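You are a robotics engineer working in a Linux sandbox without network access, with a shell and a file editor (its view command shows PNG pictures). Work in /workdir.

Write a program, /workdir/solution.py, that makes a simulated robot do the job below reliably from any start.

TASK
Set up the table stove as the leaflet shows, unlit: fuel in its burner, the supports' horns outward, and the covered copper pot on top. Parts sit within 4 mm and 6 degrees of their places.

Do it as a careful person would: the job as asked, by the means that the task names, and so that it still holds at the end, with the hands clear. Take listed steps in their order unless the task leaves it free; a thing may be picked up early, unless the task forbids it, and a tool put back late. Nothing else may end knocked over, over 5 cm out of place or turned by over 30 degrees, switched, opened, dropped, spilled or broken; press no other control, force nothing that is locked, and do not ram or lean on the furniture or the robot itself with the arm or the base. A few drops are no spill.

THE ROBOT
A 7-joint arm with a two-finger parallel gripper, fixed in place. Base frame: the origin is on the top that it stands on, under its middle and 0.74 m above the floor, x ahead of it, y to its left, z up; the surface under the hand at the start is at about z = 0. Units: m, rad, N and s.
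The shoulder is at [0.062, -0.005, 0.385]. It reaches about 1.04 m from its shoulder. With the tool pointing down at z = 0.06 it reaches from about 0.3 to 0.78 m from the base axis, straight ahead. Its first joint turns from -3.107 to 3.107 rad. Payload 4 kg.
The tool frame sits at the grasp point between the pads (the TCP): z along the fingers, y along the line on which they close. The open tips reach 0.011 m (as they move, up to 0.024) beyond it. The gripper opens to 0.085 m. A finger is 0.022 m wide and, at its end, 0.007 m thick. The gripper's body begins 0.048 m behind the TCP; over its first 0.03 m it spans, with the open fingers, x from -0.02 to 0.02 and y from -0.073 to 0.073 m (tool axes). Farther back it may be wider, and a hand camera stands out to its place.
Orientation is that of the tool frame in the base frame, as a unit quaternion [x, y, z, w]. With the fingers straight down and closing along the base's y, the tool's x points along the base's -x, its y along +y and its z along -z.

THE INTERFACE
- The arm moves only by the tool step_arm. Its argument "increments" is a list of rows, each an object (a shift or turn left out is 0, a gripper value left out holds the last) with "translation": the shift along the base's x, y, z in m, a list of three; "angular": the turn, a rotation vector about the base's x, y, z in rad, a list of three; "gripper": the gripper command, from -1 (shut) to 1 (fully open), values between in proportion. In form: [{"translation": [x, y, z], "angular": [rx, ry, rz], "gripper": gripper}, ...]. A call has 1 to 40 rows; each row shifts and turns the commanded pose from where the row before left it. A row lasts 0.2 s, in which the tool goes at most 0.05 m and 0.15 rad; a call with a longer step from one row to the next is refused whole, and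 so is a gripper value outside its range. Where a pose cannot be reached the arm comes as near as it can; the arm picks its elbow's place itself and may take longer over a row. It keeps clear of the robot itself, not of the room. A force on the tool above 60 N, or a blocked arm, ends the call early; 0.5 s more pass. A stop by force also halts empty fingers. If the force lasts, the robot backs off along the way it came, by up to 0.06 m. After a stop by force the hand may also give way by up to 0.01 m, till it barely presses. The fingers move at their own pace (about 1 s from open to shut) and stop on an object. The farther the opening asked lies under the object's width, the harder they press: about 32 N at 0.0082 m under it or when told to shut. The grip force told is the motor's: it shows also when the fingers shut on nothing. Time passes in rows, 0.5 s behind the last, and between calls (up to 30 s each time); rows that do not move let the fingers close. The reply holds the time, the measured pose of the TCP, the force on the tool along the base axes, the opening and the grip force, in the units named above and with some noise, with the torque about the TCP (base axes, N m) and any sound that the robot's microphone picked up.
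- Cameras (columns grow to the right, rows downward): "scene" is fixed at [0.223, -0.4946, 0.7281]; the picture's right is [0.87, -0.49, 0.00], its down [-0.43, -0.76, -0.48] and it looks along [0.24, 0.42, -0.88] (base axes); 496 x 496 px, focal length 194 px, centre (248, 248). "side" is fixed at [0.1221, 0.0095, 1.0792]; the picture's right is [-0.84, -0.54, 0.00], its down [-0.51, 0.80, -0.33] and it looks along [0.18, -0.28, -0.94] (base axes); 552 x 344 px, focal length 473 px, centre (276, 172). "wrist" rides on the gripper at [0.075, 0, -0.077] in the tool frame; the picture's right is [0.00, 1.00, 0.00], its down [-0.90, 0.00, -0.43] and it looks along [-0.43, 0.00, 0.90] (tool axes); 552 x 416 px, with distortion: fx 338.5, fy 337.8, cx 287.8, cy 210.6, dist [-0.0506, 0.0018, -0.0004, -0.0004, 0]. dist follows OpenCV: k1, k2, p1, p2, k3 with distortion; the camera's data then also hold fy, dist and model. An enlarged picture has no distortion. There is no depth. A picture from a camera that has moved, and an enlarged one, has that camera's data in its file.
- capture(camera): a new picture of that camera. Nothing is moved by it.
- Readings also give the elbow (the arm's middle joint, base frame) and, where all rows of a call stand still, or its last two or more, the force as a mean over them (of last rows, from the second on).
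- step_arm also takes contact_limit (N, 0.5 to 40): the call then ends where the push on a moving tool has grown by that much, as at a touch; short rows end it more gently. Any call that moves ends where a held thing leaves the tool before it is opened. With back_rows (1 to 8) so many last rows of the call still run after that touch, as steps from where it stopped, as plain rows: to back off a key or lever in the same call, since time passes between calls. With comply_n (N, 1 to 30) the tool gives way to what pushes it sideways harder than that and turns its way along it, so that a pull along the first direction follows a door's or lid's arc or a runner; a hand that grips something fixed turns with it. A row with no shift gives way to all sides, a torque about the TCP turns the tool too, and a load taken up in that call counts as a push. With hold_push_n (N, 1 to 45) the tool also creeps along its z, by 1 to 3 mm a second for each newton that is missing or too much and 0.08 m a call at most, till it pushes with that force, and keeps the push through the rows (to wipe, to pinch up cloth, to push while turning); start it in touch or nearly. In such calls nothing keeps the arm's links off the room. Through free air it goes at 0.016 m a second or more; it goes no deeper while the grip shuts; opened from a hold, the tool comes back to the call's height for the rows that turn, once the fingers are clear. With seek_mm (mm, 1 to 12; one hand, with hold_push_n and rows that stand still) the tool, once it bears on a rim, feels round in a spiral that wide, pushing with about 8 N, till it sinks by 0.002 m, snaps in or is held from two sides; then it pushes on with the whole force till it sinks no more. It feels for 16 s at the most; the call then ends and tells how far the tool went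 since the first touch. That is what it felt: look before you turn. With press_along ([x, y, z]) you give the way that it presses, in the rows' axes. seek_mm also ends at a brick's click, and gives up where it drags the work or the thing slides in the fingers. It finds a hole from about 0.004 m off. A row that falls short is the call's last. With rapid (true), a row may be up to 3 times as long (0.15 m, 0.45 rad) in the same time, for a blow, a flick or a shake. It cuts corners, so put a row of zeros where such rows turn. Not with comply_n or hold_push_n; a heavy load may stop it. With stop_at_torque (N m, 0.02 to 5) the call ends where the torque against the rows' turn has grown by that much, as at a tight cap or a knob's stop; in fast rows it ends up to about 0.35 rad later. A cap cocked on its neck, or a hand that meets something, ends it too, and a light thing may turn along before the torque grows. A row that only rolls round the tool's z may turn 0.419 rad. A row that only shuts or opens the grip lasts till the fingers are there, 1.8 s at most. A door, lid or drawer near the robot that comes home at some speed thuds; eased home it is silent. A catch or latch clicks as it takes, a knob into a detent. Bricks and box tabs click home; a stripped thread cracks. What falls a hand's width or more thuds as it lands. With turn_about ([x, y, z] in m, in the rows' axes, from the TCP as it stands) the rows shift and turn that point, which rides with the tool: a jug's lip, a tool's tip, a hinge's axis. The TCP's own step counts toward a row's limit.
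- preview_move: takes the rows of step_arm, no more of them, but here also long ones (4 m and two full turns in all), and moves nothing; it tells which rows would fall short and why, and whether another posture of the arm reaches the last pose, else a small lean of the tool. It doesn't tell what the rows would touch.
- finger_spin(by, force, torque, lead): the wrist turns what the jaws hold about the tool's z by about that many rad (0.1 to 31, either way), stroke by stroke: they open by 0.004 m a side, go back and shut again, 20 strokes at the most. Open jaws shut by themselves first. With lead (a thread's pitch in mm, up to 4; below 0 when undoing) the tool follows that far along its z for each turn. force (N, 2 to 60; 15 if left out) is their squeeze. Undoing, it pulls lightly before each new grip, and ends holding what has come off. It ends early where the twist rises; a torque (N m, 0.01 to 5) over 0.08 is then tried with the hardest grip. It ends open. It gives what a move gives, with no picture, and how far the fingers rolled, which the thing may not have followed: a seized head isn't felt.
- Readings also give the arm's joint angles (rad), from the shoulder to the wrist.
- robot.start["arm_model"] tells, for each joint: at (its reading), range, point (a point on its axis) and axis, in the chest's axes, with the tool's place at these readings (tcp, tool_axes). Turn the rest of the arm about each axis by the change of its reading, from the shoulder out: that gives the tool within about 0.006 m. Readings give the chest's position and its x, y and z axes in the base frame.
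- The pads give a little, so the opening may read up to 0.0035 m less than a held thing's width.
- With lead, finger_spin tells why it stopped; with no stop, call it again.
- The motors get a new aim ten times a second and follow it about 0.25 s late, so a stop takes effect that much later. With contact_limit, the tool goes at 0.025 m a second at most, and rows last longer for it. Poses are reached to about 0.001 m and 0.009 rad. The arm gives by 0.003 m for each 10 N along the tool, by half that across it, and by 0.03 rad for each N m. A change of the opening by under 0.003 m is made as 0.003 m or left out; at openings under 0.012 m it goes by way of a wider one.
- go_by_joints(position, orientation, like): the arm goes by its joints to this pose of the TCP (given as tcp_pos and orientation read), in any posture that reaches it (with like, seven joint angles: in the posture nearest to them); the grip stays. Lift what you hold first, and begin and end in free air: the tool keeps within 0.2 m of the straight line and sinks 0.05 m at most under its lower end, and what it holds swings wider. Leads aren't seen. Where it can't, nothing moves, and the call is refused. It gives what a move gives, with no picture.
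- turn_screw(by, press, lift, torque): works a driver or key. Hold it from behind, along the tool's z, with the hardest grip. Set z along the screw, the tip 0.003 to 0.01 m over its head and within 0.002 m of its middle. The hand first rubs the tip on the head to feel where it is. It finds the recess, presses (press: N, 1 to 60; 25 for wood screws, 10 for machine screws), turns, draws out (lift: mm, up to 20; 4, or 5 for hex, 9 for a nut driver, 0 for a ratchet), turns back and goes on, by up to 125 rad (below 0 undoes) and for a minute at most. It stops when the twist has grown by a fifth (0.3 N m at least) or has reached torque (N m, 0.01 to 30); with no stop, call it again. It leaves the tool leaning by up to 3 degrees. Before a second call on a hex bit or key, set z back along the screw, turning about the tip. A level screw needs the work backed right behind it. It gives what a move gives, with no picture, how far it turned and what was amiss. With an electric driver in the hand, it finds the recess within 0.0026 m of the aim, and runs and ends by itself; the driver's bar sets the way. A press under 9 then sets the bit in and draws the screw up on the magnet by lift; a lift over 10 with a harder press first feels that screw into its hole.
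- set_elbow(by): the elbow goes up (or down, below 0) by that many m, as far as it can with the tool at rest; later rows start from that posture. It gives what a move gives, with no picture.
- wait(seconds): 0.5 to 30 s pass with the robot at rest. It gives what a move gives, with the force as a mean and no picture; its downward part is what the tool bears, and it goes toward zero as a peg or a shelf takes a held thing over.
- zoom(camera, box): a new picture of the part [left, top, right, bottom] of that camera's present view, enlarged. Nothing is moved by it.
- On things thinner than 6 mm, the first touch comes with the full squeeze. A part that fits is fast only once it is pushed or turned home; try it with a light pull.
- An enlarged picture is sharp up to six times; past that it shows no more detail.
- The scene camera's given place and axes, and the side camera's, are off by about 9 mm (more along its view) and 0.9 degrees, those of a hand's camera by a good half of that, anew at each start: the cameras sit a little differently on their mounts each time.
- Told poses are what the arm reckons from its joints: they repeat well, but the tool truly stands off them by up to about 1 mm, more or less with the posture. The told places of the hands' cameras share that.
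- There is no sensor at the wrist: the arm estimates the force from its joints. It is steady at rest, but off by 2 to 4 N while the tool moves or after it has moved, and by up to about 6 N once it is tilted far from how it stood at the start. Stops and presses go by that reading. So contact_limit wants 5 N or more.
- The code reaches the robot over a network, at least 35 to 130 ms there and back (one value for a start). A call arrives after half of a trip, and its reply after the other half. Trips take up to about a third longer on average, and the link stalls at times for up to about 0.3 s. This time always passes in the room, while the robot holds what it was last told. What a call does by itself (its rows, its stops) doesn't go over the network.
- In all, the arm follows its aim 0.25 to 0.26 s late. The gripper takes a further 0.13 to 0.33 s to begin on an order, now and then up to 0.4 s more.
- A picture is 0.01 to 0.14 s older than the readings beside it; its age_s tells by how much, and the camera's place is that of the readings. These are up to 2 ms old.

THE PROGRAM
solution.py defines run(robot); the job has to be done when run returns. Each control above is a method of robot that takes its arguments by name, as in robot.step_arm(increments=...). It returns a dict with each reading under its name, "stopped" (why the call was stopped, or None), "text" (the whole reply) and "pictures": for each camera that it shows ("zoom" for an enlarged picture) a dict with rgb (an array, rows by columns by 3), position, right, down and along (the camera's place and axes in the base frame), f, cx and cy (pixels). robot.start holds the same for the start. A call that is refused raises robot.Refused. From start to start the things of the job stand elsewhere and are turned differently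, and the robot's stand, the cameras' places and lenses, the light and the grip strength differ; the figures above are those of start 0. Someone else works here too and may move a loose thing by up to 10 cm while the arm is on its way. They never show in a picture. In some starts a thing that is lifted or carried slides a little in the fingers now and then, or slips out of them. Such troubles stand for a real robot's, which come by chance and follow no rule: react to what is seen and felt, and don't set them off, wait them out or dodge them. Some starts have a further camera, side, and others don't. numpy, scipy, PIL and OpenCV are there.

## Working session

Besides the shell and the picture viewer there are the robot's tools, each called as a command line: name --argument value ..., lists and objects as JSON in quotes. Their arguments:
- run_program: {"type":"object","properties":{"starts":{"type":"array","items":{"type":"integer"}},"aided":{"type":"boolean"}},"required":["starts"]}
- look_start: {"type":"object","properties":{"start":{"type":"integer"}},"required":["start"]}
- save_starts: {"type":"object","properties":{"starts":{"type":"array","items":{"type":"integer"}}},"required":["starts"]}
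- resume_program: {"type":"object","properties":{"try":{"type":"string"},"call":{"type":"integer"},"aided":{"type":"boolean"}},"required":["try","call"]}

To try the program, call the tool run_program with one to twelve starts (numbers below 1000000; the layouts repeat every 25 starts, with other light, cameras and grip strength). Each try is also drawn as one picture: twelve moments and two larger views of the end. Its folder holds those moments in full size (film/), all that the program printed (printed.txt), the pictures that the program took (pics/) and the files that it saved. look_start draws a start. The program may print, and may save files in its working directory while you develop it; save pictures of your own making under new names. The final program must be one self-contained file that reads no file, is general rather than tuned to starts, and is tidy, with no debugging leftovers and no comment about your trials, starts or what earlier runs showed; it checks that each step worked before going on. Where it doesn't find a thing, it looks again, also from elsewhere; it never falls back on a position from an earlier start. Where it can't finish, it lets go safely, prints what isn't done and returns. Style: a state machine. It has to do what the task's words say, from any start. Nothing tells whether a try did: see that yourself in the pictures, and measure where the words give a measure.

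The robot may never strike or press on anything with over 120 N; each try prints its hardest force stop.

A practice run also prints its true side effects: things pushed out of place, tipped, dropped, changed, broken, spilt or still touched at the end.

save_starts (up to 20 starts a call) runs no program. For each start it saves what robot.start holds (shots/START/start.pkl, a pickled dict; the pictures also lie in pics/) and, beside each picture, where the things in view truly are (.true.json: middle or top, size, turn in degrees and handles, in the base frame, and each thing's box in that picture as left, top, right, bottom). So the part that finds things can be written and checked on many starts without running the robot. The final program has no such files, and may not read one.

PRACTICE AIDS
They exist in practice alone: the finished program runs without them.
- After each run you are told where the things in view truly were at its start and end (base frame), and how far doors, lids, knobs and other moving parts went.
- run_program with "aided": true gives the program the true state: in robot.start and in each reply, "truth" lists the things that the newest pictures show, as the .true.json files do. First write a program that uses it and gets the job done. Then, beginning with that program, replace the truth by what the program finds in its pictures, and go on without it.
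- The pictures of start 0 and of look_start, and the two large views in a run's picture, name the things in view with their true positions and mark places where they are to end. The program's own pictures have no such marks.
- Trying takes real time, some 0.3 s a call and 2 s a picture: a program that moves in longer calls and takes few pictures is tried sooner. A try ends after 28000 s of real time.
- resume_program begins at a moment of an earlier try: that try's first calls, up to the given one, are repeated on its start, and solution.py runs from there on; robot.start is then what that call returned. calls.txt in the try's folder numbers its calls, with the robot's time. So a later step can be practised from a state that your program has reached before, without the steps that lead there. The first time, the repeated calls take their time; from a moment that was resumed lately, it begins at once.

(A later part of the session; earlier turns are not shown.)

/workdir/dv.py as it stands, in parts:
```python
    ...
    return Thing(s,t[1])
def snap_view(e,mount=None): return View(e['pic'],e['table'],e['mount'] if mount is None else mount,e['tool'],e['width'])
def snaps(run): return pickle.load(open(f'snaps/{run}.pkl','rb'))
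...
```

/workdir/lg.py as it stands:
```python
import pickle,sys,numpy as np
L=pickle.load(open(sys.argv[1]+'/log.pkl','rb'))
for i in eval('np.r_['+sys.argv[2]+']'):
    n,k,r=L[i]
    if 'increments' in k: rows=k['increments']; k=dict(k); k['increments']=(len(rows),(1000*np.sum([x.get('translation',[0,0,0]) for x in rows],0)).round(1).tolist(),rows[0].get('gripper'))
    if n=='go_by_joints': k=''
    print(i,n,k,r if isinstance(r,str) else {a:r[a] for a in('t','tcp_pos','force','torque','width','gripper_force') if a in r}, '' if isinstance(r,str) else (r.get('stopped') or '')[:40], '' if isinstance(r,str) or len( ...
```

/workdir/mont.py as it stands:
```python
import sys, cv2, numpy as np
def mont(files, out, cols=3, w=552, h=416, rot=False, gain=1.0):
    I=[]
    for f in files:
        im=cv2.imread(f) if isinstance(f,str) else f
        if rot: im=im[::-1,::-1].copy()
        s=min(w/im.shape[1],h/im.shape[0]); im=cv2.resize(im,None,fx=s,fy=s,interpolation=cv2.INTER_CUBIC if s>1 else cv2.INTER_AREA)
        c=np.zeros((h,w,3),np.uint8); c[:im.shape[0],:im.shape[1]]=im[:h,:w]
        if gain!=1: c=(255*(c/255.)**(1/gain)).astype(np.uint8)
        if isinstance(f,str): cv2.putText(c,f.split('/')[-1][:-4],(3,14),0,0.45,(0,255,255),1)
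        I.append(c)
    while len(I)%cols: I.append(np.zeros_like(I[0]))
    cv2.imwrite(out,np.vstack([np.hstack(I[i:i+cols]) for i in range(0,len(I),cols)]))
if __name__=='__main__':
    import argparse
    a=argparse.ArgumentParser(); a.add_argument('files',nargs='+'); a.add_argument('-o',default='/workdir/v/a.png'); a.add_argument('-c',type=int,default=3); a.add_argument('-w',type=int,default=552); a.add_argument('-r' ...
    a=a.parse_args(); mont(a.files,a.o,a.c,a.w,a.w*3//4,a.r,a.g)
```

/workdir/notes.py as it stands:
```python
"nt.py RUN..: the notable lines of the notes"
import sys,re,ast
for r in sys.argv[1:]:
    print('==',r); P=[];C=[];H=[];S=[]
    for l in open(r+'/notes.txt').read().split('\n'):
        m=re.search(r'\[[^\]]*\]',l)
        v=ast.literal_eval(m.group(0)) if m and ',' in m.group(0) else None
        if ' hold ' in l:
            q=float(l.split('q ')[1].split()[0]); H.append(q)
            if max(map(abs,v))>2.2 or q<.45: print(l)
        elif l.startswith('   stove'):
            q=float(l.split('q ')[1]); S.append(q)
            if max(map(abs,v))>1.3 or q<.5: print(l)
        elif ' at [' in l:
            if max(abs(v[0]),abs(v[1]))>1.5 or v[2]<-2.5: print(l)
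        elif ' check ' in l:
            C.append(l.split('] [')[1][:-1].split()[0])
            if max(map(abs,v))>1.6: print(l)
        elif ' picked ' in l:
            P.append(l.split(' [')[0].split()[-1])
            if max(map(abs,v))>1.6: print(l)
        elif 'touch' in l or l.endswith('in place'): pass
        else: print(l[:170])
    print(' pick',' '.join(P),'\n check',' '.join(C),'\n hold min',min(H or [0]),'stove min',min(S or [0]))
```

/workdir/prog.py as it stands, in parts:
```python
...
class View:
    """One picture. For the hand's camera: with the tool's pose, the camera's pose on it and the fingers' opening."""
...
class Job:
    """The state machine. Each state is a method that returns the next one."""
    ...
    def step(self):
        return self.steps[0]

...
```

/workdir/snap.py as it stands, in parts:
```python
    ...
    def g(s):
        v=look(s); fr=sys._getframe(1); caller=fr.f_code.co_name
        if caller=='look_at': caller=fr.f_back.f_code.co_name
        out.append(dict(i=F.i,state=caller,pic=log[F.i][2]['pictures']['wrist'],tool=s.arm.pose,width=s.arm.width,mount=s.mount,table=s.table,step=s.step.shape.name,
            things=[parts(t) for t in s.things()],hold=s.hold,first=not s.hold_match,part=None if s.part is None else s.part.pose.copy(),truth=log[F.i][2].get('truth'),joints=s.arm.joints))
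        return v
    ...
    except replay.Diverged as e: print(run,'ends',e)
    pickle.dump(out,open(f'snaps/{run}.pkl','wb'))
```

run_program --starts '[0,17,18,19,20,21,23,24,11,103,107,109]'

```text
start 0: the program ran to its end; ended at 350 s after 246 calls; force stops 0; side effects: none; picture: runs/015_start0/film.png
truly, at the start (base frame, m): stove base middle [0.262, -0.324, 0.021], turned 180.0 degrees; fuel cup middle [0.425, -0.298, 0.012], turned -129.0 degrees; fuel block middle [0.36, -0.076, 0.014], turned 29.0 degrees; flame spreader middle [0.432, -0.4, 0.026], turned -178.0 degrees; pot support middle [0.086, -0.239, 0.05], turned -92.0 degrees; pot support middle [0.044, -0.238, 0.05], turned -92.0 degrees; pot support middle [0.002, -0.236, 0.05], turned -92.0 degrees; pot support middle [-0.04, -0.234, 0.05], turned -92.0 degrees; trivet ring middle [0.53, -0.152, 0.007], turned 161.0 degrees; copper pot middle [0.021, -0.362, 0.028], turned -178.0 degrees; wooden pot lid middle [0.595, -0.418, 0.017], turned 5.0 degrees
truly, at the end (base frame, m): stove base middle [0.262, -0.324, 0.021], turned 180.0 degrees; fuel cup middle [0.262, -0.324, 0.046], turned -129.0 degrees; fuel block middle [0.262, -0.323, 0.057], turned -62.0 degrees; flame spreader middle [0.261, -0.324, 0.06], turned -177.0 degrees; pot support middle [0.196, -0.324, 0.062], turned 179.0 degrees; pot support middle [0.262, -0.258, 0.062], turned 90.0 degrees; pot support middle [0.327, -0.324, 0.062], turned 0.0 degrees; pot support middle [0.262, -0.391, 0.062], turned -90.0 degrees; trivet ring middle [0.262, -0.326, 0.103], turned 146.0 degrees; copper pot middle [0.262, -0.326, 0.129], turned -179.0 degrees; wooden pot lid middle [0.262, -0.327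, 0.167], turned 51.0 degrees; leaflet middle [0.27, -0.563, 0.133], turned 179.0 degrees; support holder middle [0.023, -0.236, 0.011], turned 178.0 degrees
camera [-0.4, -0.5, -18.3, 0.5, 0.0, 0.2] found 7
The stove is set up.
calls 247 t 349.7 wall 541

start 17: the program ran to its end; ended at 329 s after 184 calls; force stops 0; side effects: none; picture: runs/015_start17/film.png
truly, at the start (base frame, m): stove base middle [0.209, -0.422, 0.021], turned 86.0 degrees; fuel cup middle [0.411, -0.419, 0.012], turned -64.0 degrees; fuel block middle [0.419, -0.498, 0.014], turned -104.0 degrees; flame spreader middle [0.366, -0.271, 0.026], turned 175.0 degrees; pot support middle [0.139, -0.608, 0.05], turned 4.0 degrees; pot support middle [0.143, -0.65, 0.05], turned 4.0 degrees; pot support middle [0.146, -0.692, 0.05], turned 4.0 degrees; pot support middle [0.149, -0.734, 0.05], turned 4.0 degrees; trivet ring middle [0.19, -0.214, 0.007], turned -107.0 degrees; copper pot middle [0.333, -0.714, 0.028], turned 106.0 degrees; wooden pot lid middle [0.386, -0.09, 0.017], turned -93.0 degrees; leaflet middle [0.557, -0.485, 0.133], turned -90.0 degrees
truly, at the end (base frame, m): stove base middle [0.209, -0.422, 0.021], turned 86.0 degrees; fuel cup middle [0.21, -0.422, 0.046], turned -68.0 degrees; fuel block middle [0.209, -0.422, 0.057], turned -93.0 degrees; flame spreader middle [0.21, -0.422, 0.06], turned 156.0 degrees; pot support middle [0.139, -0.608, 0.05], turned 4.0 degrees; pot support middle [0.143, -0.65, 0.05], turned 4.0 degrees; pot support middle [0.146, -0.692, 0.05], turned 4.0 degrees; pot support middle [0.149, -0.734, 0.05], turned 4.0 degrees; trivet ring middle [0.19, -0.214, 0.007], turned -107.0 degrees; copper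 pot middle [0.333, -0.714, 0.028], turned 106.0 degrees; wooden pot lid middle [0.386, -0.09, 0.017], turned -93.0 degrees; support holder middle [0.143, -0.671, 0.011], turned -86.0 degrees; leaflet middle [0.557, -0.485, 0.133], turned -90.0 degrees
camera [-3.8, -0.6, 5.3, 0.3, -0.4, -0.4] found 7
pick: the pot support is not where it was
#95 found [(np.float64(0.82), [143.0, -672.0, 47.0], np.float64(1.0))] pick
pick: the pot support is not where it was
#105 found [(np.float64(0.55), [143.0, -672.0, 47.0], np.float64(1.0))] pick
pick: the pot support is not where it was
#116 found [(np.float64(0.72), [144.0, -672.0, 47.0], np.float64(1.0))] pick
pick: the pot support is not where it was
#127 found [(np.float64(0.86), [143.0, -672.0, 47.0], np.float64(1.0))] pick
pick: the pot support is not where it was
#137 found [(np.float64(0.54), [143.0, -672.0, 47.0], np.float64(1.0))] pick
pick: the pot support is not where it was
#148 found [(np.float64(0.85), [143.0, -671.0, 47.0], np.float64(1.0))] pick
pick: the pot support is not where it was
#158 found [(np.float64(0.55), [143.0, -672.0, 47.0], np.float64(1.0))] pick
pick: the pot support is not where it was
#169 found [(np.float64(0.74), [143.0, -672.0, 47.0], np.float64(1.0))] pick
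pick: the pot support is not where it was
#180 found [(np.float64(0.76), [143.0, -672.0, 47.0], np.float64(1.0))] pick
pick: the pot support is not where it was
Not done: pot support, pot support, pot support, pot support, trivet ring, copper pot, wooden pot lid
calls 185 t 329.3 wall 416

start 18: the program ran to its end; ended at 365 s after 250 calls; force stops 0; side effects: none; picture: runs/015_start18/film.png
truly, at the start (base frame, m): stove base middle [0.549, -0.062, 0.021], turned -42.0 degrees; fuel cup middle [0.28, 0.007, 0.012], turned 50.0 degrees; fuel block middle [0.329, 0.15, 0.014], turned -32.0 degrees; flame spreader middle [0.461, 0.088, 0.026], turned 73.0 degrees; pot support middle [0.572, -0.266, 0.05], turned 14.0 degrees; pot support middle [0.582, -0.307, 0.05], turned 14.0 degrees; pot support middle [0.593, -0.348, 0.05], turned 14.0 degrees; pot support middle [0.603, -0.388, 0.05], turned 14.0 degrees; trivet ring middle [0.31, -0.176, 0.007], turned 21.0 degrees; copper pot middle [0.743, -0.255, 0.028], turned -43.0 degrees; wooden pot lid middle [0.373, 0.301, 0.017], turned 35.0 degrees; support holder middle [0.586, -0.328, 0.011], turned -76.0 degrees
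truly, at the end (base frame, m): stove base middle [0.549, -0.062, 0.021], turned -42.0 degrees; fuel cup middle [0.549, -0.063, 0.046], turned -7.0 degrees; fuel block middle [0.55, -0.063, 0.057], turned -104.0 degrees; flame spreader middle [0.55, -0.062, 0.06], turned 46.0 degrees; pot support middle [0.594, -0.013, 0.062], turned 47.0 degrees; pot support middle [0.598, -0.107, 0.062], turned -43.0 degrees; pot support middle [0.5, -0.018, 0.062], turned 138.0 degrees; pot support middle [0.504, -0.111, 0.062], turned -133.0 degrees; trivet ring middle [0.549, -0.062, 0.103], turned 98.0 degrees; copper pot middle [0.55, -0.062, 0.129], turned -42.0 degrees; wooden pot lid middle [0.549, -0.062, 0.167], turned -53.0 degrees; leaflet middle [0.731, 0.08, 0.133], turned -45.0 degrees; support holder middle [0.586, -0.327, 0.011], turned -76.0 degrees
camera [2.6, 1.5, -11.5, 0.4, 0.1, 0.1] found 7
The stove is set up.
calls 251 t 365.4 wall 575

start 19: the program ran to its end; ended at 405 s after 272 calls; force stops 0; side effects: none; picture: runs/015_start19/film.png
truly, at the start (base frame, m): stove base middle [0.305, -0.42, 0.021], turned -90.0 degrees; fuel cup middle [0.053, -0.475, 0.012], turned -88.0 degrees; fuel block middle [0.146, -0.353, 0.014], turned -26.0 degrees; flame spreader middle [0.397, -0.257, 0.026], turned -79.0 degrees; pot support middle [0.203, -0.635, 0.05], turned -8.0 degrees; pot support middle [0.197, -0.677, 0.05], turned -8.0 degrees; pot support middle [0.192, -0.718, 0.05], turned -8.0 degrees; pot support middle [0.186, -0.76, 0.05], turned -8.0 degrees; trivet ring middle [0.19, -0.203, 0.007], turned -128.0 degrees; copper pot middle [0.339, -0.685, 0.028], turned 96.0 degrees; wooden pot lid middle [0.44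, -0.058, 0.017], turned 87.0 degrees; leaflet middle [0.567, -0.442, 0.133], turned -91.0 degrees
truly, at the end (base frame, m): stove base middle [0.305, -0.42, 0.021], turned -90.0 degrees; fuel cup middle [0.306, -0.421, 0.046], turned -42.0 degrees; fuel block middle [0.305, -0.421, 0.057], turned -25.0 degrees; flame spreader middle [0.305, -0.421, 0.06], turned -78.0 degrees; pot support middle [0.371, -0.42, 0.062], turned -1.0 degrees; pot support middle [0.305, -0.354, 0.062], turned 90.0 degrees; pot support middle [0.306, -0.486, 0.062], turned -89.0 degrees; pot support middle [0.239, -0.42, 0.062], turned -180.0 degrees; trivet ring middle [0.306, -0.421, 0.103], turned -53.0 degrees; copper pot middle [0.305, -0.422, 0.129], turned 90.0 degrees; wooden pot lid middle [0.306, -0.423, 0.167], turned 105.0 degrees; leaflet middle [0.567, -0.442, 0.133], turned -91.0 degrees; support holder middle [0.194, -0.697, 0.011], turned -98.0 degrees
camera [-2.0, 1.3, -11.8, -0.2, -0.0, 0.4] found 7
#215 go_by_joints stopped: the held thing left the tool; the commanded pose is now the measured one 0.0
place: the held thing left the tool; the commanded pose is now the measured one
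#223 found [(np.float64(0.77), [367.0, -619.0, 28.0], np.float64(1.0)), (np.float64(0.23), [367.0, -605.0, 62.0], np.float64(1.0))] pick
The stove is set up.
calls 273 t 404.9 wall 611

start 20: the program ran to its end; ended at 371 s after 254 calls; force stops 0; side effects: none; picture: runs/015_start20/film.png
truly, at the start (base frame, m): stove base middle [0.45, 0.312, 0.021], turned -172.0 degrees; fuel cup middle [0.296, 0.195, 0.012], turned -96.0 degrees; fuel block middle [0.424, 0.142, 0.014], turned 0.0 degrees; flame spreader middle [0.26, 0.31, 0.026], turned 72.0 degrees; pot support middle [0.494, 0.142, 0.05], turned 97.0 degrees; pot support middle [0.535, 0.147, 0.05], turned 97.0 degrees; pot support middle [0.577, 0.152, 0.05], turned 97.0 degrees; pot support middle [0.619, 0.158, 0.05], turned 97.0 degrees; trivet ring middle [0.102, 0.272, 0.007], turned 35.0 degrees; copper pot middle [0.708, 0.359, 0.028], turned -175.0 degrees; wooden pot lid middle [0.095, 0.546, 0.017], turned -145.0 degrees; support holder middle [0.556, 0.149, 0.011], turned 7.0 degrees
truly, at the end (base frame, m): stove base middle [0.45, 0.312, 0.021], turned -172.0 degrees; fuel cup middle [0.45, 0.311, 0.046], turned -134.0 degrees; fuel block middle [0.45, 0.312, 0.057], turned 7.0 degrees; flame spreader middle [0.45, 0.312, 0.06], turned 34.0 degrees; pot support middle [0.44, 0.377, 0.062], turned 98.0 degrees; pot support middle [0.385, 0.302, 0.062], turned -171.0 degrees; pot support middle [0.516, 0.321, 0.062], turned 8.0 degrees; pot support middle [0.46, 0.247, 0.062], turned -82.0 degrees; trivet ring middle [0.451, 0.312, 0.103], turned -77.0 degrees; copper pot middle [0.451, 0.312, 0.129], turned -175.0 degrees; wooden pot lid middle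 [0.452, 0.313, 0.167], turned 178.0 degrees; leaflet middle [0.46, 0.574, 0.133], turned 0.0 degrees; support holder middle [0.556, 0.149, 0.011], turned 7.0 degrees
camera [4.9, 2.6, 0.6, 0.6, -0.4, 0.2] found 7
The stove is set up.
calls 255 t 371.1 wall 560

start 21: the program ran to its end; ended at 389 s after 247 calls; force stops 0; side effects: none; picture: runs/015_start21/film.png
truly, at the start (base frame, m): stove base middle [0.309, -0.422, 0.021], turned -93.0 degrees; fuel cup middle [0.085, -0.488, 0.012], turned -141.0 degrees; fuel block middle [0.157, -0.242, 0.014], turned -50.0 degrees; flame spreader middle [0.333, -0.253, 0.026], turned -109.0 degrees; pot support middle [0.142, -0.616, 0.05], turned 15.0 degrees; pot support middle [0.153, -0.657, 0.05], turned 15.0 degrees; pot support middle [0.163, -0.698, 0.05], turned 15.0 degrees; pot support middle [0.174, -0.738, 0.05], turned 15.0 degrees; trivet ring middle [0.302, -0.119, 0.007], turned -91.0 degrees; copper pot middle [0.33, -0.651, 0.028], turned -94.0 degrees; wooden pot lid middle [0.518, -0.08, 0.017], turned -37.0 degrees; leaflet middle [0.569, -0.473, 0.133], turned -90.0 degrees
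truly, at the end (base frame, m): stove base middle [0.309, -0.422, 0.021], turned -93.0 degrees; fuel cup middle [0.309, -0.424, 0.046], turned -98.0 degrees; fuel block middle [0.309, -0.423, 0.057], turned -98.0 degrees; flame spreader middle [0.309, -0.422, 0.06], turned -112.0 degrees; pot support middle [0.375, -0.425, 0.062], turned -2.0 degrees; pot support middle [0.312, -0.357, 0.062], turned 88.0 degrees; pot support middle [0.307, -0.488, 0.062], turned -91.0 degrees; pot support middle [0.243, -0.42, 0.062], turned 178.0 degrees; trivet ring middle [0.309, -0.423, 0.103], turned -34.0 degrees; copper pot middle [0.309, -0.422, 0.129], turned -93.0 degrees; wooden pot lid middle [0.31, -0.422, 0.167], turned -129.0 degrees; leaflet middle [0.569, -0.473, 0.133], turned -90.0 degrees; support holder middle [0.157, -0.677, 0.011], turned -75.0 degrees
camera [2.4, 0.1, 10.4, -0.4, 0.1, -0.2] found 7
The stove is set up.
calls 248 t 389.4 wall 596

start 23: the program ran to its end; ended at 357 s after 243 calls; force stops 0; side effects: none; picture: runs/015_start23/film.png
truly, at the start (base frame, m): stove base middle [0.478, 0.242, 0.021], turned -5.0 degrees; fuel cup middle [0.449, 0.056, 0.012], turned -84.0 degrees; fuel block middle [0.318, 0.159, 0.014], turned -81.0 degrees; flame spreader middle [0.304, 0.283, 0.026], turned -167.0 degrees; pot support middle [0.636, 0.132, 0.05], turned 60.0 degrees; pot support middle [0.673, 0.111, 0.05], turned 60.0 degrees; pot support middle [0.709, 0.09, 0.05], turned 60.0 degrees; pot support middle [0.746, 0.069, 0.05], turned 60.0 degrees; trivet ring middle [0.171, 0.21, 0.007], turned -3.0 degrees; copper pot middle [0.715, 0.301, 0.028], turned 7.0 degrees; wooden pot lid middle [0.12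, 0.431, 0.017], turned 37.0 degrees; leaflet middle [0.51, 0.523, 0.133], turned 0.0 degrees
truly, at the end (base frame, m): stove base middle [0.478, 0.242, 0.021], turned -5.0 degrees; fuel cup middle [0.479, 0.242, 0.046], turned -60.0 degrees; fuel block middle [0.478, 0.242, 0.057], turned -116.0 degrees; flame spreader middle [0.478, 0.242, 0.06], turned 158.0 degrees; pot support middle [0.484, 0.308, 0.062], turned 85.0 degrees; pot support middle [0.544, 0.237, 0.062], turned -4.0 degrees; pot support middle [0.413, 0.247, 0.062], turned 175.0 degrees; pot support middle [0.472, 0.176, 0.062], turned -95.0 degrees; trivet ring middle [0.48, 0.243, 0.103], turned -53.0 degrees; copper pot middle [0.48, 0.244, 0.129], turned -5.0 degrees; wooden pot lid middle [0.479, 0.242, 0.167], turned 47.0 degrees; leaflet middle [0.51, 0.523, 0.133], turned 0.0 degrees; support holder middle [0.69, 0.1, 0.011], turned -30.0 degrees
camera [3.0, 1.3, -2.8, 0.5, 0.1, -0.0] found 7
The stove is set up.
calls 244 t 357.2 wall 557

start 24: the program ran to its end; ended at 400 s after 268 calls; force stops 0; side effects: none; picture: runs/015_start24/film.png
truly, at the start (base frame, m): stove base middle [0.47, 0.255, 0.021], turned 0.0 degrees; fuel cup middle [0.313, 0.178, 0.012], turned 57.0 degrees; fuel block middle [0.36, 0.085, 0.014], turned 155.0 degrees; flame spreader middle [0.308, 0.364, 0.026], turned 13.0 degrees; pot support middle [0.679, 0.144, 0.05], turned 103.0 degrees; pot support middle [0.72, 0.153, 0.05], turned 103.0 degrees; pot support middle [0.761, 0.162, 0.05], turned 103.0 degrees; pot support middle [0.802, 0.171, 0.05], turned 103.0 degrees; trivet ring middle [0.174, 0.236, 0.007], turned 1.0 degrees; copper pot middle [0.706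, 0.317, 0.028], turned 10.0 degrees; wooden pot lid middle [0.125, 0.454, 0.017], turned -41.0 degrees; support holder middle [0.741, 0.157, 0.011], turned 13.0 degrees; leaflet middle [0.51, 0.523, 0.133], turned 0.0 degrees
truly, at the end (base frame, m): stove base middle [0.47, 0.255, 0.021], turned 0.0 degrees; fuel cup middle [0.471, 0.256, 0.046], turned 13.0 degrees; fuel block middle [0.47, 0.255, 0.057], turned 125.0 degrees; flame spreader middle [0.471, 0.255, 0.06], turned -15.0 degrees; pot support middle [0.471, 0.321, 0.062], turned 90.0 degrees; pot support middle [0.404, 0.255, 0.062], turned -180.0 degrees; pot support middle [0.536, 0.255, 0.062], turned 0.0 degrees; pot support middle [0.471, 0.189, 0.062], turned -90.0 degrees; trivet ring middle [0.471, 0.255, 0.103], turned 61.0 degrees; copper pot middle [0.472, 0.254, 0.129], turned 0.0 degrees; wooden pot lid middle [0.471, 0.255, 0.167], turned -41.0 degrees; leaflet middle [0.51, 0.523, 0.133], turned 0.0 degrees; support holder middle [0.74, 0.156, 0.011], turned 13.0 degrees
camera [-3.9, 4.7, -6.7, -0.0, 0.5, -0.4] found 7
pick: the wooden pot lid is not between the fingers
The stove is set up.
calls 269 t 399.8 wall 577

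start 11: the program ran to its end; ended at 498 s after 325 calls; force stops 0; side effects: none; picture: runs/015_start11/film.png
truly, at the start (base frame, m): stove base middle [0.261, -0.48, 0.021], turned -86.0 degrees; fuel cup middle [0.063, -0.539, 0.012], turned -24.0 degrees; fuel block middle [0.086, -0.445, 0.014], turned -81.0 degrees; flame spreader middle [0.322, -0.286, 0.026], turned -178.0 degrees; pot support middle [0.085, -0.641, 0.05], turned 24.0 degrees; pot support middle [0.102, -0.679, 0.05], turned 24.0 degrees; pot support middle [0.119, -0.718, 0.05], turned 24.0 degrees; pot support middle [0.136, -0.756, 0.05], turned 24.0 degrees; trivet ring middle [0.079, -0.223, 0.007], turned -57.0 degrees; copper pot middle [0.289, -0.784, 0.028], turned -105.0 degrees; wooden pot lid middle [0.362, -0.125, 0.017], turned 109.0 degrees; leaflet middle [0.509, -0.543, 0.133], turned -93.0 degrees
truly, at the end (base frame, m): stove base middle [0.261, -0.48, 0.021], turned -86.0 degrees; fuel cup middle [0.261, -0.481, 0.046], turned -19.0 degrees; fuel block middle [0.262, -0.48, 0.057], turned -78.0 degrees; flame spreader middle [0.261, -0.48, 0.06], turned -172.0 degrees; pot support middle [0.256, -0.414, 0.062], turned 95.0 degrees; pot support middle [0.327, -0.475, 0.062], turned 5.0 degrees; pot support middle [0.266, -0.546, 0.062], turned -85.0 degrees; pot support middle [0.195, -0.485, 0.062], turned -176.0 degrees; trivet ring middle [0.261, -0.48, 0.103], turned -128.0 degrees; copper pot middle [0.262, -0.48, 0.129], turned -85.0 degrees; wooden pot lid middle [0.262, -0.48, 0.167], turned 113.0 degrees; leaflet middle [0.51, -0.545, 0.133], turned -93.0 degrees; support holder middle [0.11, -0.699, 0.011], turned -66.0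 degrees
camera [-4.6, -3.2, -5.1, -0.2, -0.1, -0.2] found 7
#73 go_by_joints stopped: the held thing left the tool; the commanded pose is now the measured one 0.0396
place: the held thing left the tool; the commanded pose is now the measured one
#80 found [(np.float64(0.79), [484.0, -259.0, 35.0], np.float64(0.0)), (np.float64(0.37), [485.0, -258.0, 26.0], np.float64(1.0)), (np.float64(0.3), [484.0, -263.0, 63.0], np.float64(0.01))] pick
pick: no way to take the flame spreader
#87 found [(np.float64(0.7), [484.0, -259.0, 35.0], np.float64(0.0)), (np.float64(0.43), [488.0, -257.0, 26.0], np.float64(1.0)), (np.float64(0.35), [485.0, -263.0, 63.0], np.float64(0.02))] pick
pick: no way to take the flame spreader
#94 found [(np.float64(0.67), [483.0, -258.0, 35.0], np.float64(0.0)), (np.float64(0.35), [486.0, -259.0, 26.0], np.float64(1.0)), (np.float64(0.22), [495.0, -260.0, 69.0], np.float64(0.0))] pick
regrasp: the flame spreader has to be taken anew
#273 go_by_joints stopped: the held thing left the tool; the commanded pose is now the measured one 0.0
place: the held thing left the tool; the commanded pose is now the measured one
#280 found [(np.float64(0.79), [283.0, -707.0, 28.0], np.float64(1.0)), (np.float64(0.23), [295.0, -700.0, 62.0], np.float64(1.0))] pick
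The stove is set up.
calls 326 t 497.9 wall 730

start 103: the program ran to its end; ended at 421 s after 284 calls; force stops 0; side effects: none; picture: runs/015_start103/film.png
truly, at the start (base frame, m): stove base middle [0.316, -0.442, 0.021], turned -77.0 degrees; fuel cup middle [0.133, -0.423, 0.012], turned -123.0 degrees; fuel block middle [0.068, -0.328, 0.014], turned 112.0 degrees; flame spreader middle [0.393, -0.272, 0.026], turned -102.0 degrees; pot support middle [0.076, -0.544, 0.05], turned 31.0 degrees; pot support middle [0.098, -0.58, 0.05], turned 31.0 degrees; pot support middle [0.119, -0.616, 0.05], turned 31.0 degrees; pot support middle [0.141, -0.652, 0.05], turned 31.0 degrees; trivet ring middle [0.256, -0.163, 0.007], turned -87.0 degrees; copper pot middle [0.364, -0.732, 0.028], turned 101.0 degrees; wooden pot lid middle [0.544, -0.07, 0.017], turned -54.0 degrees; support holder middle [0.108, -0.598, 0.011], turned -59.0 degrees
truly, at the end (base frame, m): stove base middle [0.316, -0.442, 0.021], turned -77.0 degrees; fuel cup middle [0.316, -0.443, 0.046], turned -126.0 degrees; fuel block middle [0.316, -0.442, 0.057], turned 118.0 degrees; flame spreader middle [0.316, -0.442, 0.06], turned -120.0 degrees; pot support middle [0.301, -0.378, 0.062], turned 103.0 degrees; pot support middle [0.38, -0.428, 0.062], turned 14.0 degrees; pot support middle [0.331, -0.507, 0.062], turned -77.0 degrees; pot support middle [0.251, -0.457, 0.062], turned -168.0 degrees; trivet ring middle [0.317, -0.443, 0.103], turned -123.0 degrees; copper pot middle [0.318, -0.442, 0.129], turned 103.0 degrees; wooden pot lid middle [0.317, -0.443, 0.167], turned -71.0 degrees; leaflet middle [0.574, -0.46, 0.133], turned -90.0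 degrees; support holder middle [0.108, -0.598, 0.011], turned -59.0 degrees
camera [3.0, 8.1, -8.3, 0.2, -0.2, 0.1] found 7
#53 go_by_joints stopped: the held thing left the tool; the commanded pose is now the measured one 0.0
place: the held thing left the tool; the commanded pose is now the measured one
#60 found [(np.float64(0.63), [90.0, -351.0, 16.0], np.float64(1.0)), (np.float64(0.29), [92.0, -351.0, 18.0], np.float64(0.0)), (np.float64(0.29), [90.0, -351.0, 42.0], np.float64(1.0))] pick
#207 go_by_joints stopped: the held thing left the tool; the commanded pose is now the measured one 0.0
place: the held thing left the tool; the commanded pose is now the measured one
#213 found [(np.float64(0.8), [253.0, -164.0, 7.0], np.float64(1.0)), (np.float64(0.25), [248.0, -165.0, 41.0], np.float64(1.0))] pick
The stove is set up.
calls 285 t 420.7 wall 630

start 107: the program ran to its end; ended at 610 s after 326 calls; force stops 0; side effects: none; picture: runs/015_start107/film.png
truly, at the start (base frame, m): stove base middle [0.453, 0.121, 0.021], turned -95.0 degrees; fuel cup middle [0.237, 0.126, 0.012], turned 143.0 degrees; fuel block middle [0.403, 0.274, 0.014], turned 61.0 degrees; flame spreader middle [0.312, 0.487, 0.026], turned 7.0 degrees; pot support middle [0.603, 0.08, 0.05], turned 105.0 degrees; pot support middle [0.644, 0.09, 0.05], turned 105.0 degrees; pot support middle [0.684, 0.101, 0.05], turned 105.0 degrees; pot support middle [0.725, 0.112, 0.05], turned 105.0 degrees; trivet ring middle [0.217, 0.273, 0.007], turned -2.0 degrees; copper pot middle [0.697, 0.312, 0.028], turned 6.0 degrees; wooden pot lid middle [0.145, 0.548, 0.017], turned -166.0 degrees; leaflet middle [0.596, 0.535, 0.133], turned 2.0 degrees
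truly, at the end (base frame, m): stove base middle [0.453, 0.121, 0.021], turned -95.0 degrees; fuel cup middle [0.453, 0.121, 0.046], turned 64.0 degrees; fuel block middle [0.453, 0.121, 0.057], turned 56.0 degrees; flame spreader middle [0.454, 0.121, 0.06], turned -58.0 degrees; pot support middle [0.459, 0.187, 0.062], turned 86.0 degrees; pot support middle [0.518, 0.116, 0.062], turned -4.0 degrees; pot support middle [0.387, 0.126, 0.062], turned 176.0 degrees; pot support middle [0.447, 0.055, 0.062], turned -94.0 degrees; trivet ring middle [0.454, 0.121, 0.103], turned -51.0 degrees; copper pot middle [0.454, 0.122, 0.129], turned -5.0 degrees; wooden pot lid middle [0.453, 0.122, 0.167], turned -156.0 degrees; support holder middle [0.664, 0.095, 0.011], turned 15.0 degrees
camera [3.7, -0.2, -5.7, 0.4, 0.1, -0.4] found 7
#116 step_arm stopped: stopped in row 4: the held thing left the tool; the commanded pose is now the measured one 0.0
pick: stopped in row 4: the held thing left the tool; the commanded pose is now the measured one
find: the pot support is not to be seen
#160 found [(np.float64(0.59), [645.0, 91.0, 50.0], np.float64(1.0))] pick
#269 step_arm stopped: stopped in row 4: the held thing left the tool; the commanded pose is now the measured one 0.0
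pick: stopped in row 4: the held thing left the tool; the commanded pose is now the measured one
#278 found [(np.float64(0.79), [698.0, 311.0, 28.0], np.float64(1.0)), (np.float64(0.24), [708.0, 308.0, 62.0], np.float64(1.0))] pick
The stove is set up.
calls 327 t 609.9 wall 841

start 109: the program ran to its end; ended at 455 s after 185 calls; force stops 0; side effects: none; picture: runs/015_start109/film.png
truly, at the start (base frame, m): stove base middle [0.301, -0.144, 0.021], turned 176.0 degrees; fuel cup middle [0.245, 0.048, 0.012], turned -151.0 degrees; fuel block middle [0.375, 0.008, 0.014], turned 72.0 degrees; flame spreader middle [0.354, 0.102, 0.026], turned -92.0 degrees; pot support middle [0.122, -0.241, 0.05], turned -32.0 degrees; pot support middle [0.1, -0.277, 0.05], turned -32.0 degrees; pot support middle [0.078, -0.313, 0.05], turned -32.0 degrees; pot support middle [0.055, -0.348, 0.05], turned -32.0 degrees; trivet ring middle [0.226, 0.201, 0.007], turned -86.0 degrees; copper pot middle [0.344, -0.478, 0.028], turned -117.0 degrees; wooden pot lid middle [0.513, 0.212, 0.017], turned 140.0 degrees
truly, at the end (base frame, m): stove base middle [0.301, -0.144, 0.021], turned 176.0 degrees; fuel cup middle [0.3, -0.145, 0.046], turned -139.0 degrees; fuel block middle [0.301, -0.144, 0.057], turned 53.0 degrees; flame spreader middle [0.3, -0.145, 0.06], turned -121.0 degrees; pot support middle [0.367, -0.148, 0.062], turned -4.0 degrees; pot support middle [0.037, -0.201, 0.004], turned -85.0 degrees; pot support middle [0.078, -0.313, 0.05], turned -32.0 degrees; pot support middle [0.055, -0.348, 0.05], turned -32.0 degrees; trivet ring middle [0.226, 0.201, 0.007], turned -86.0 degrees; copper pot middle [0.344, -0.478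, 0.028], turned -117.0 degrees; wooden pot lid middle [0.513, 0.212, 0.017], turned 140.0 degrees; support holder middle [0.088, -0.294, 0.011], turned -122.0 degrees
camera [3.1, 5.2, 9.5, -0.1, 0.0, 0.3] found 7
#119 go_by_joints stopped: the held thing left the tool; the commanded pose is now the measured one 0.0
place: the held thing left the tool; the commanded pose is now the measured one
#125 found [(np.float64(0.73), [38.0, -200.0, 4.0], np.float64(0.0)), (np.float64(0.58), [38.0, -201.0, 4.0], np.float64(0.0)), (np.float64(0.09), [225.0, -95.0, 37.0], np.float64(0.0))] pick
pick: no way to take the pot support
#132 found [(np.float64(0.61), [37.0, -200.0, 4.0], np.float64(0.0)), (np.float64(0.45), [37.0, -201.0, 4.0], np.float64(0.0)), (np.float64(0.05), [50.0, -202.0, 37.0], np.float64(0.0))] pick
pick: no way to take the pot support
#139 found [(np.float64(0.74), [37.0, -200.0, 4.0], np.float64(0.0)), (np.float64(0.59), [37.0, -201.0, 4.0], np.float64(0.0)), (np.float64(0.04), [35.0, -202.0, 37.0], np.float64(0.0))] pick
pick: no way to take the pot support
#146 found [(np.float64(0.76), [38.0, -200.0, 4.0], np.float64(0.0)), (np.float64(0.48), [47.0, -200.0, 4.0], np.float64(0.0)), (np.float64(0.04), [35.0, -201.0, 37.0], np.float64(0.0))] pick
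pick: no way to take the pot support
#153 found [(np.float64(0.55), [37.0, -200.0, 4.0], np.float64(0.0)), (np.float64(0.41), [37.0, -201.0, 4.0], np.float64(0.0)), (np.float64(0.03), [48.0, -200.0, 37.0], np.float64(0.0))] pick
pick: no way to take the pot support
#162 found [(np.float64(0.56), [37.0, -200.0, 4.0], np.float64(0.0)), (np.float64(0.42), [37.0, -201.0, 4.0], np.float64(0.0)), (np.float64(0.04), [34.0, -202.0, 37.0], np.float64(0.0))] pick
pick: no way to take the pot support
#169 found [(np.float64(0.55), [38.0, -200.0, 4.0], np.float64(0.0)), (np.float64(0.43), [38.0, -201.0, 4.0], np.float64(0.0)), (np.float64(0.03), [31.0, -201.0, 37.0], np.float64(0.0))] pick
pick: no way to take the pot support
#176 found [(np.float64(0.61), [37.0, -200.0, 4.0], np.float64(0.0)), (np.float64(0.43), [37.0, -201.0, 4.0], np.float64(0.0)), (np.float64(0.08), [33.0, -202.0, 37.0], np.float64(0.0))] pick
pick: no way to take the pot support
#183 found [(np.float64(0.62), [37.0, -201.0, 4.0], np.float64(0.0)), (np.float64(0.42), [37.0, -201.0, 4.0], np.float64(0.0)), (np.float64(0.05), [33.0, -201.0, 37.0], np.float64(0.0))] pick
pick: no way to take the pot support
Not done: pot support, pot support, pot support, trivet ring, copper pot, wooden pot lid
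calls 186 t 454.6 wall 612
```

```bash
cd /workdir && sed -i 's/q=float(l.split(.q .)\[1\].split()\[0\]); H.append(q)/q=float(l.split("q ")[1].split()[0]); H.append(q)/; s/max(map(abs,v))>2.2 or q<.45/max(map(abs,v))>1.5 or q<.45/' notes.py && python notes.py runs/015_start{0,18,19,20,21,23,24,11,103,107} | grep -v "found\|camera\|calls\|set up\|left the tool\|^ pick\|^ check" | cut -c1-130
```

```text
== runs/015_start0
#210 hold [-0.2, 0.8, 0.3, -1.6, 0.2, -0.8] q 0.93 w 4.0 kept 0.50 slid 0.93
 hold min 0.76 stove min 0.69
== runs/015_start18
#99 hold [0.1, -0.1, 3.4, -0.0, -0.2, -0.0] q 0.74 w 32.0 kept 0.38 slid 0.74
 hold min 0.57 stove min 0.74
== runs/015_start19
#194 hold [-0.0, -0.0, 0.5, 0.4, 2.3, 0.1] q 0.88 w 16.3 kept 0.76 slid 0.88
#213 hold [0.0, -0.3, 0.2, 1.8, 0.5, 0.0] q 0.97 w 4.1 kept 0.50 slid 0.97Traceback (most recent call last):
  File "/workdir/notes.py", line 7, in <module>
    v=ast.literal_eval(m.group(0)) if m and ',' in m.group(0) else None
      ~~~~~~~~~~~~~~~~^^^^^^^^^^^^
    node_or_string = parse(node_or_string.lstrip(" \t"), mode='eval')
    return compile(source, filename, mode, flags,
                   _feature_version=feature_version, optimize=optimize)
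  File "<unknown>", line 1
    [(np.float64(0.77), [367.0, -619.0, 28.0]
     ^
SyntaxError: '(' was never closed
```

```bash
cd /workdir && tail -42 runs/015_start0/notes.txt | cut -c1-120; python rp.py 015_start17:89,99,110 015_start109:123,125 015_start107:121 2>/dev/null
```

```text
#166 picked pot support 0.84 [-0.3, 0.0, 0.1, -0.0, 0.0, -0.0]
#171 hold [-0.0, -0.0, -0.0, -0.0, -0.0, -0.2] q 0.86 w 32.0 kept 0.85 slid 0.86
   stove [-0.1, 0.0, 0.5, 0.2, -0.0, 0.2] q 0.83
#173 hold [0.0, -0.0, -0.0, -0.1, -0.0, -0.2] q 0.76 w 32.0 kept 0.76 slid 0.76
   stove [0.0, -0.3, 0.1, 0.1, -0.1, 0.0] q 0.79
#175 at [-0.3, 0.2, 20.5, -0.0, -0.1, -0.3]
#176 touch [1.2, -0.7, 0.4]
#176 at [-0.3, -0.1, 0.4, -0.0, -0.1, -0.3]
#179 check [-0.2, 0.3, 0.1, 0.1, -0.0, -0.3] [0.76 0.09]
pot support: in place
#189 hold [-0.1, 1.0, -0.0, 0.5, -0.0, -1.0] q 0.94 w 16.8 kept 0.93 slid 0.94
#189 picked trivet ring 0.93 [0.0, -0.3, -0.0, 0.0, 0.0, -0.0]
#192 hold [-0.0, 0.1, -0.1, -0.1, 0.0, 0.0] q 0.88 w 16.8 kept 0.88 slid 0.88
   stove [-0.0, -0.2, -0.0, 0.0, 0.1, 0.1] q 0.86
#194 hold [-0.0, -0.0, -0.0, -0.0, 0.0, -0.0] q 0.89 w 16.8 kept 0.88 slid 0.89
   stove [0.1, -0.4, -0.1, 0.1, 0.1, 0.2] q 0.84
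#196 at [0.4, -0.1, 14.2, 0.1, -0.0, -0.1]
#197 at [0.8, -0.4, 0.0, 0.1, -0.0, -0.0]
#200 check [0.9, -1.0, 0.3, 0.2, -0.2, -0.0] [0.96 0.78]
trivet ring: in place
#210 hold [-0.2, 0.8, 0.3, -1.6, 0.2, -0.8] q 0.93 w 4.0 kept 0.50 slid 0.93
#210 picked copper pot 0.83 [-0.1, -0.5, 0.1, -0.0, 0.0, 0.0]
#213 hold [0.0, -0.0, -0.1, -0.1, -0.0, -0.0] q 0.96 w 4.0 kept 0.96 slid 0.96
   stove [-0.1, -0.1, -0.2, 0.2, -0.1, 0.1] q 0.83
#215 hold [0.0, -0.0, -0.0, -0.0, -0.0, -0.0] q 0.95 w 4.0 kept 0.95 slid 0.95
   stove [0.1, -0.3, 0.1, 0.2, -0.1, 0.0] q 0.85
#217 at [0.4, 0.2, 12.7, 0.2, -0.1, -0.1]
#218 at [0.4, -0.1, -0.3, 0.1, -0.3, -0.2]
#221 check [-0.1, -0.2, 0.2, -0.0, 0.1, 0.9] [0.9 0.6]
copper pot: in place
#232 hold [0.1, 0.1, -0.3, -0.3, -0.0, 0.0] q 0.90 w 29.6 kept 0.90 slid 0.90
#232 picked wooden pot lid 0.9 [0.8, -0.2, 0.0, 0.0, 0.0, -0.0]
#237 hold [0.1, 0.1, 0.0, 0.1, 0.0, 0.0] q 0.81 w 29.6 kept 0.81 slid 0.81
   stove [0.6, 0.0, 0.2, -0.0, 0.0, -0.1] q 0.69
#239 hold [-0.0, -0.0, 0.0, -0.0, -0.0, 0.0] q 0.86 w 29.6 kept 0.86 slid 0.85
   stove [0.7, 0.2, 0.1, 0.0, -0.0, -0.1] q 0.69
#241 at [0.6, -0.5, 11.7, -0.4, -0.2, 0.2]
#242 touch [-0.5, -1.1, 0.6]
#242 at [0.5, -0.4, 0.1, 0.0, -0.1, 0.2]
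#245 check [0.0, -0.0, 0.2, -0.2, -0.0, -0.0] [0.91 0.86]
wooden pot lid: in place
The stove is set up.
replay ends: done
replay ends: done
replay ends: done
```

View /workdir/v/a.png

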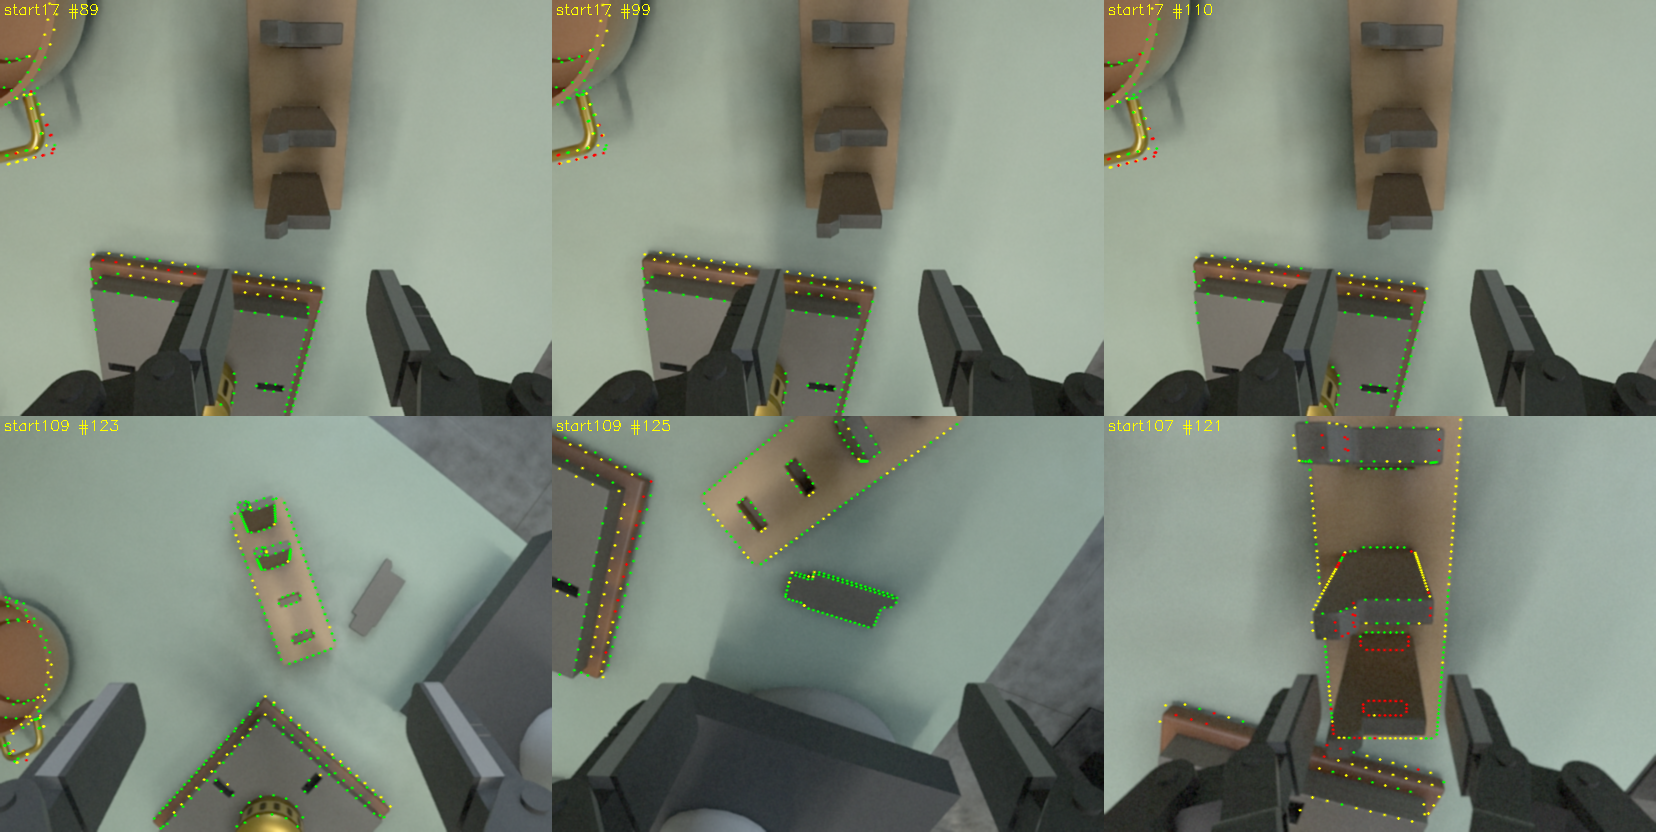

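```bash
cd /workdir && sed -i "s/v=ast.literal_eval(m.group(0)) if m and ',' in m.group(0) else None/v=ast.literal_eval(m.group(0)) if m and ',' in m.group(0) and 'found' not in l else None/" notes.py && python notes.py runs/015_start{19,20,21,23,24,11,103,107} | grep -v "found\|camera\|calls\|set up\|left the tool\|^ pick\|^ check" | cut -c1-130; python lg.py runs/015_start17 84:92 | cut -c1-150
```

```text
== runs/015_start19
#194 hold [-0.0, -0.0, 0.5, 0.4, 2.3, 0.1] q 0.88 w 16.3 kept 0.76 slid 0.88
#213 hold [0.0, -0.3, 0.2, 1.8, 0.5, 0.0] q 0.97 w 4.1 kept 0.50 slid 0.97
#261 hold [0.6, 0.1, 0.2, 1.0, 1.7, -0.2] q 0.65 w 29.5 kept 0.53 slid 0.65
 hold min 0.62 stove min 0.74
== runs/015_start20
#217 hold [0.0, -0.9, 17.7, 3.4, -0.2, -0.3] q 0.32 w 4.3 kept 0.15 slid 0.32
 hold min 0.32 stove min 0.72
== runs/015_start21
 hold min 0.57 stove min 0.8
== runs/015_start23
#208 hold [-0.1, -0.4, 0.8, 1.6, -0.1, 0.3] q 0.91 w 4.9 kept 0.41 slid 0.91
 hold min 0.59 stove min 0.58
== runs/015_start24
pick: the wooden pot lid is not between the fingers
 hold min 0.54 stove min 0.68
== runs/015_start11
pick: no way to take the flame spreader
pick: no way to take the flame spreader
regrasp: the flame spreader has to be taken anew
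#226 hold [0.8, -0.0, 2.5, 0.0, -0.6, -0.0] q 0.84 w 32.0 kept 0.44 slid 0.84
#271 hold [-0.0, 0.5, 0.2, -1.8, 0.1, -0.8] q 0.90 w 5.2 kept 0.44 slid 0.90
#290 hold [0.0, -0.4, 0.3, 1.8, 0.4, -0.3] q 0.95 w 4.8 kept 0.51 slid 0.95
 hold min 0.64 stove min 0.76
== runs/015_start103
#69 hold [0.0, 0.2, 0.1, -0.7, 1.7, 0.2] q 0.87 w 36.8 kept 0.73 slid 0.87
#245 hold [0.0, -0.3, 0.8, 1.7, 0.1, -0.3] q 0.95 w 4.8 kept 0.45 slid 0.95
 hold min 0.6 stove min 0.68
== runs/015_start107
find: the pot support is not to be seen
#288 hold [0.0, -0.3, 0.1, 1.9, 0.1, -0.9] q 0.85 w 4.6 kept 0.31 slid 0.85
 hold min 0.53 stove min 0.62
84 step_arm {'increments': (5, [-8.0, -11.8, 68.5], None)} {'t': 128.4, 'tcp_pos': [0.2006, -0.4353, 0.135], 'force': [-0.3, -0.2, 1.0], 'torque': [0.
85 capture {'camera': 'wrist'} {}  
86 step_arm {'increments': (1, [0, 0, 0], 0.12941176470588234)} {'t': 130.1, 'tcp_pos': [0.2009, -0.4353, 0.1347], 'force': [-0.5, -0.3, 1.1], 'torque
87 go_by_joints  {'t': 138.1, 'tcp_pos': [0.1398, -0.6088, 0.1579], 'force': [-0.4, 0.6, 0.9], 'torque': [-0.19, -0.05, 0.19], 'width': 0.0485, 'gripp
88 capture {'camera': 'wrist'} {}  
89 step_arm {'increments': (1, [0, 0, 0], 0.12941176470588234)} {'t': 139.2, 'tcp_pos': [0.1397, -0.6088, 0.1582], 'force': [-0.5, 0.8, 1.1], 'torque'
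90 step_arm {'increments': (1, [0, 0, 0], 1.0)} {'t': 140.7, 'tcp_pos': [0.1397, -0.6088, 0.1582], 'force': [-0.3, 0.8, 1.0], 'torque': [-0.2, -0.04, 
91 go_by_joints  {'t': 143.0, 'tcp_pos': [0.1285, -0.6063, 0.2797], 'force': [0.4, 1.3, 0.9], 'torque': [-0.18, 0.06, 0.35], 'width': 0.0852, 'gripper
```

```bash
cd /workdir && python - <<'EOF'
s=open('snap.py').read()
s=s.replace("mount=s.mount,","camera=s.camera,").replace("first=not s.hold_match,","").replace("step=s.step.shape.name,","step=s.step.shape.name if s.steps else None,nfull=len(s.full_slots),full=list(s.full_slots),last=s.last_seen,")
s=s.replace("    pickle.dump(out","    M.Job.look=look; pickle.dump(out")
open('snap.py','w').write(s)
s=open('dv.py').read()
s=s.replace("def snap_view(e,mount=None): return View(e['pic'],e['table'],e['mount'] if mount is None else mount,e['tool'],e['width'])","def snap_view(e): return View(e['pic'],e['table'],e['tool'],e['camera'],e['width'])")
open('dv.py','w').write(s)
EOF
(python snap.py 015_start17 015_start107 015_start20 015_start24 015_start0 015_start18 > /dev/null 2>&1 &) ; python snap.py 015_start109 015_start11 015_start19 015_start21 015_start23 015_start103 | tail -3; sleep 20; ls snaps | grep 015
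```

```text
015_start0.pkl
015_start103.pkl
015_start107.pkl
015_start109.pkl
015_start11.pkl
015_start17.pkl
015_start18.pkl
015_start19.pkl
015_start20.pkl
015_start21.pkl
015_start23.pkl
015_start24.pkl
```

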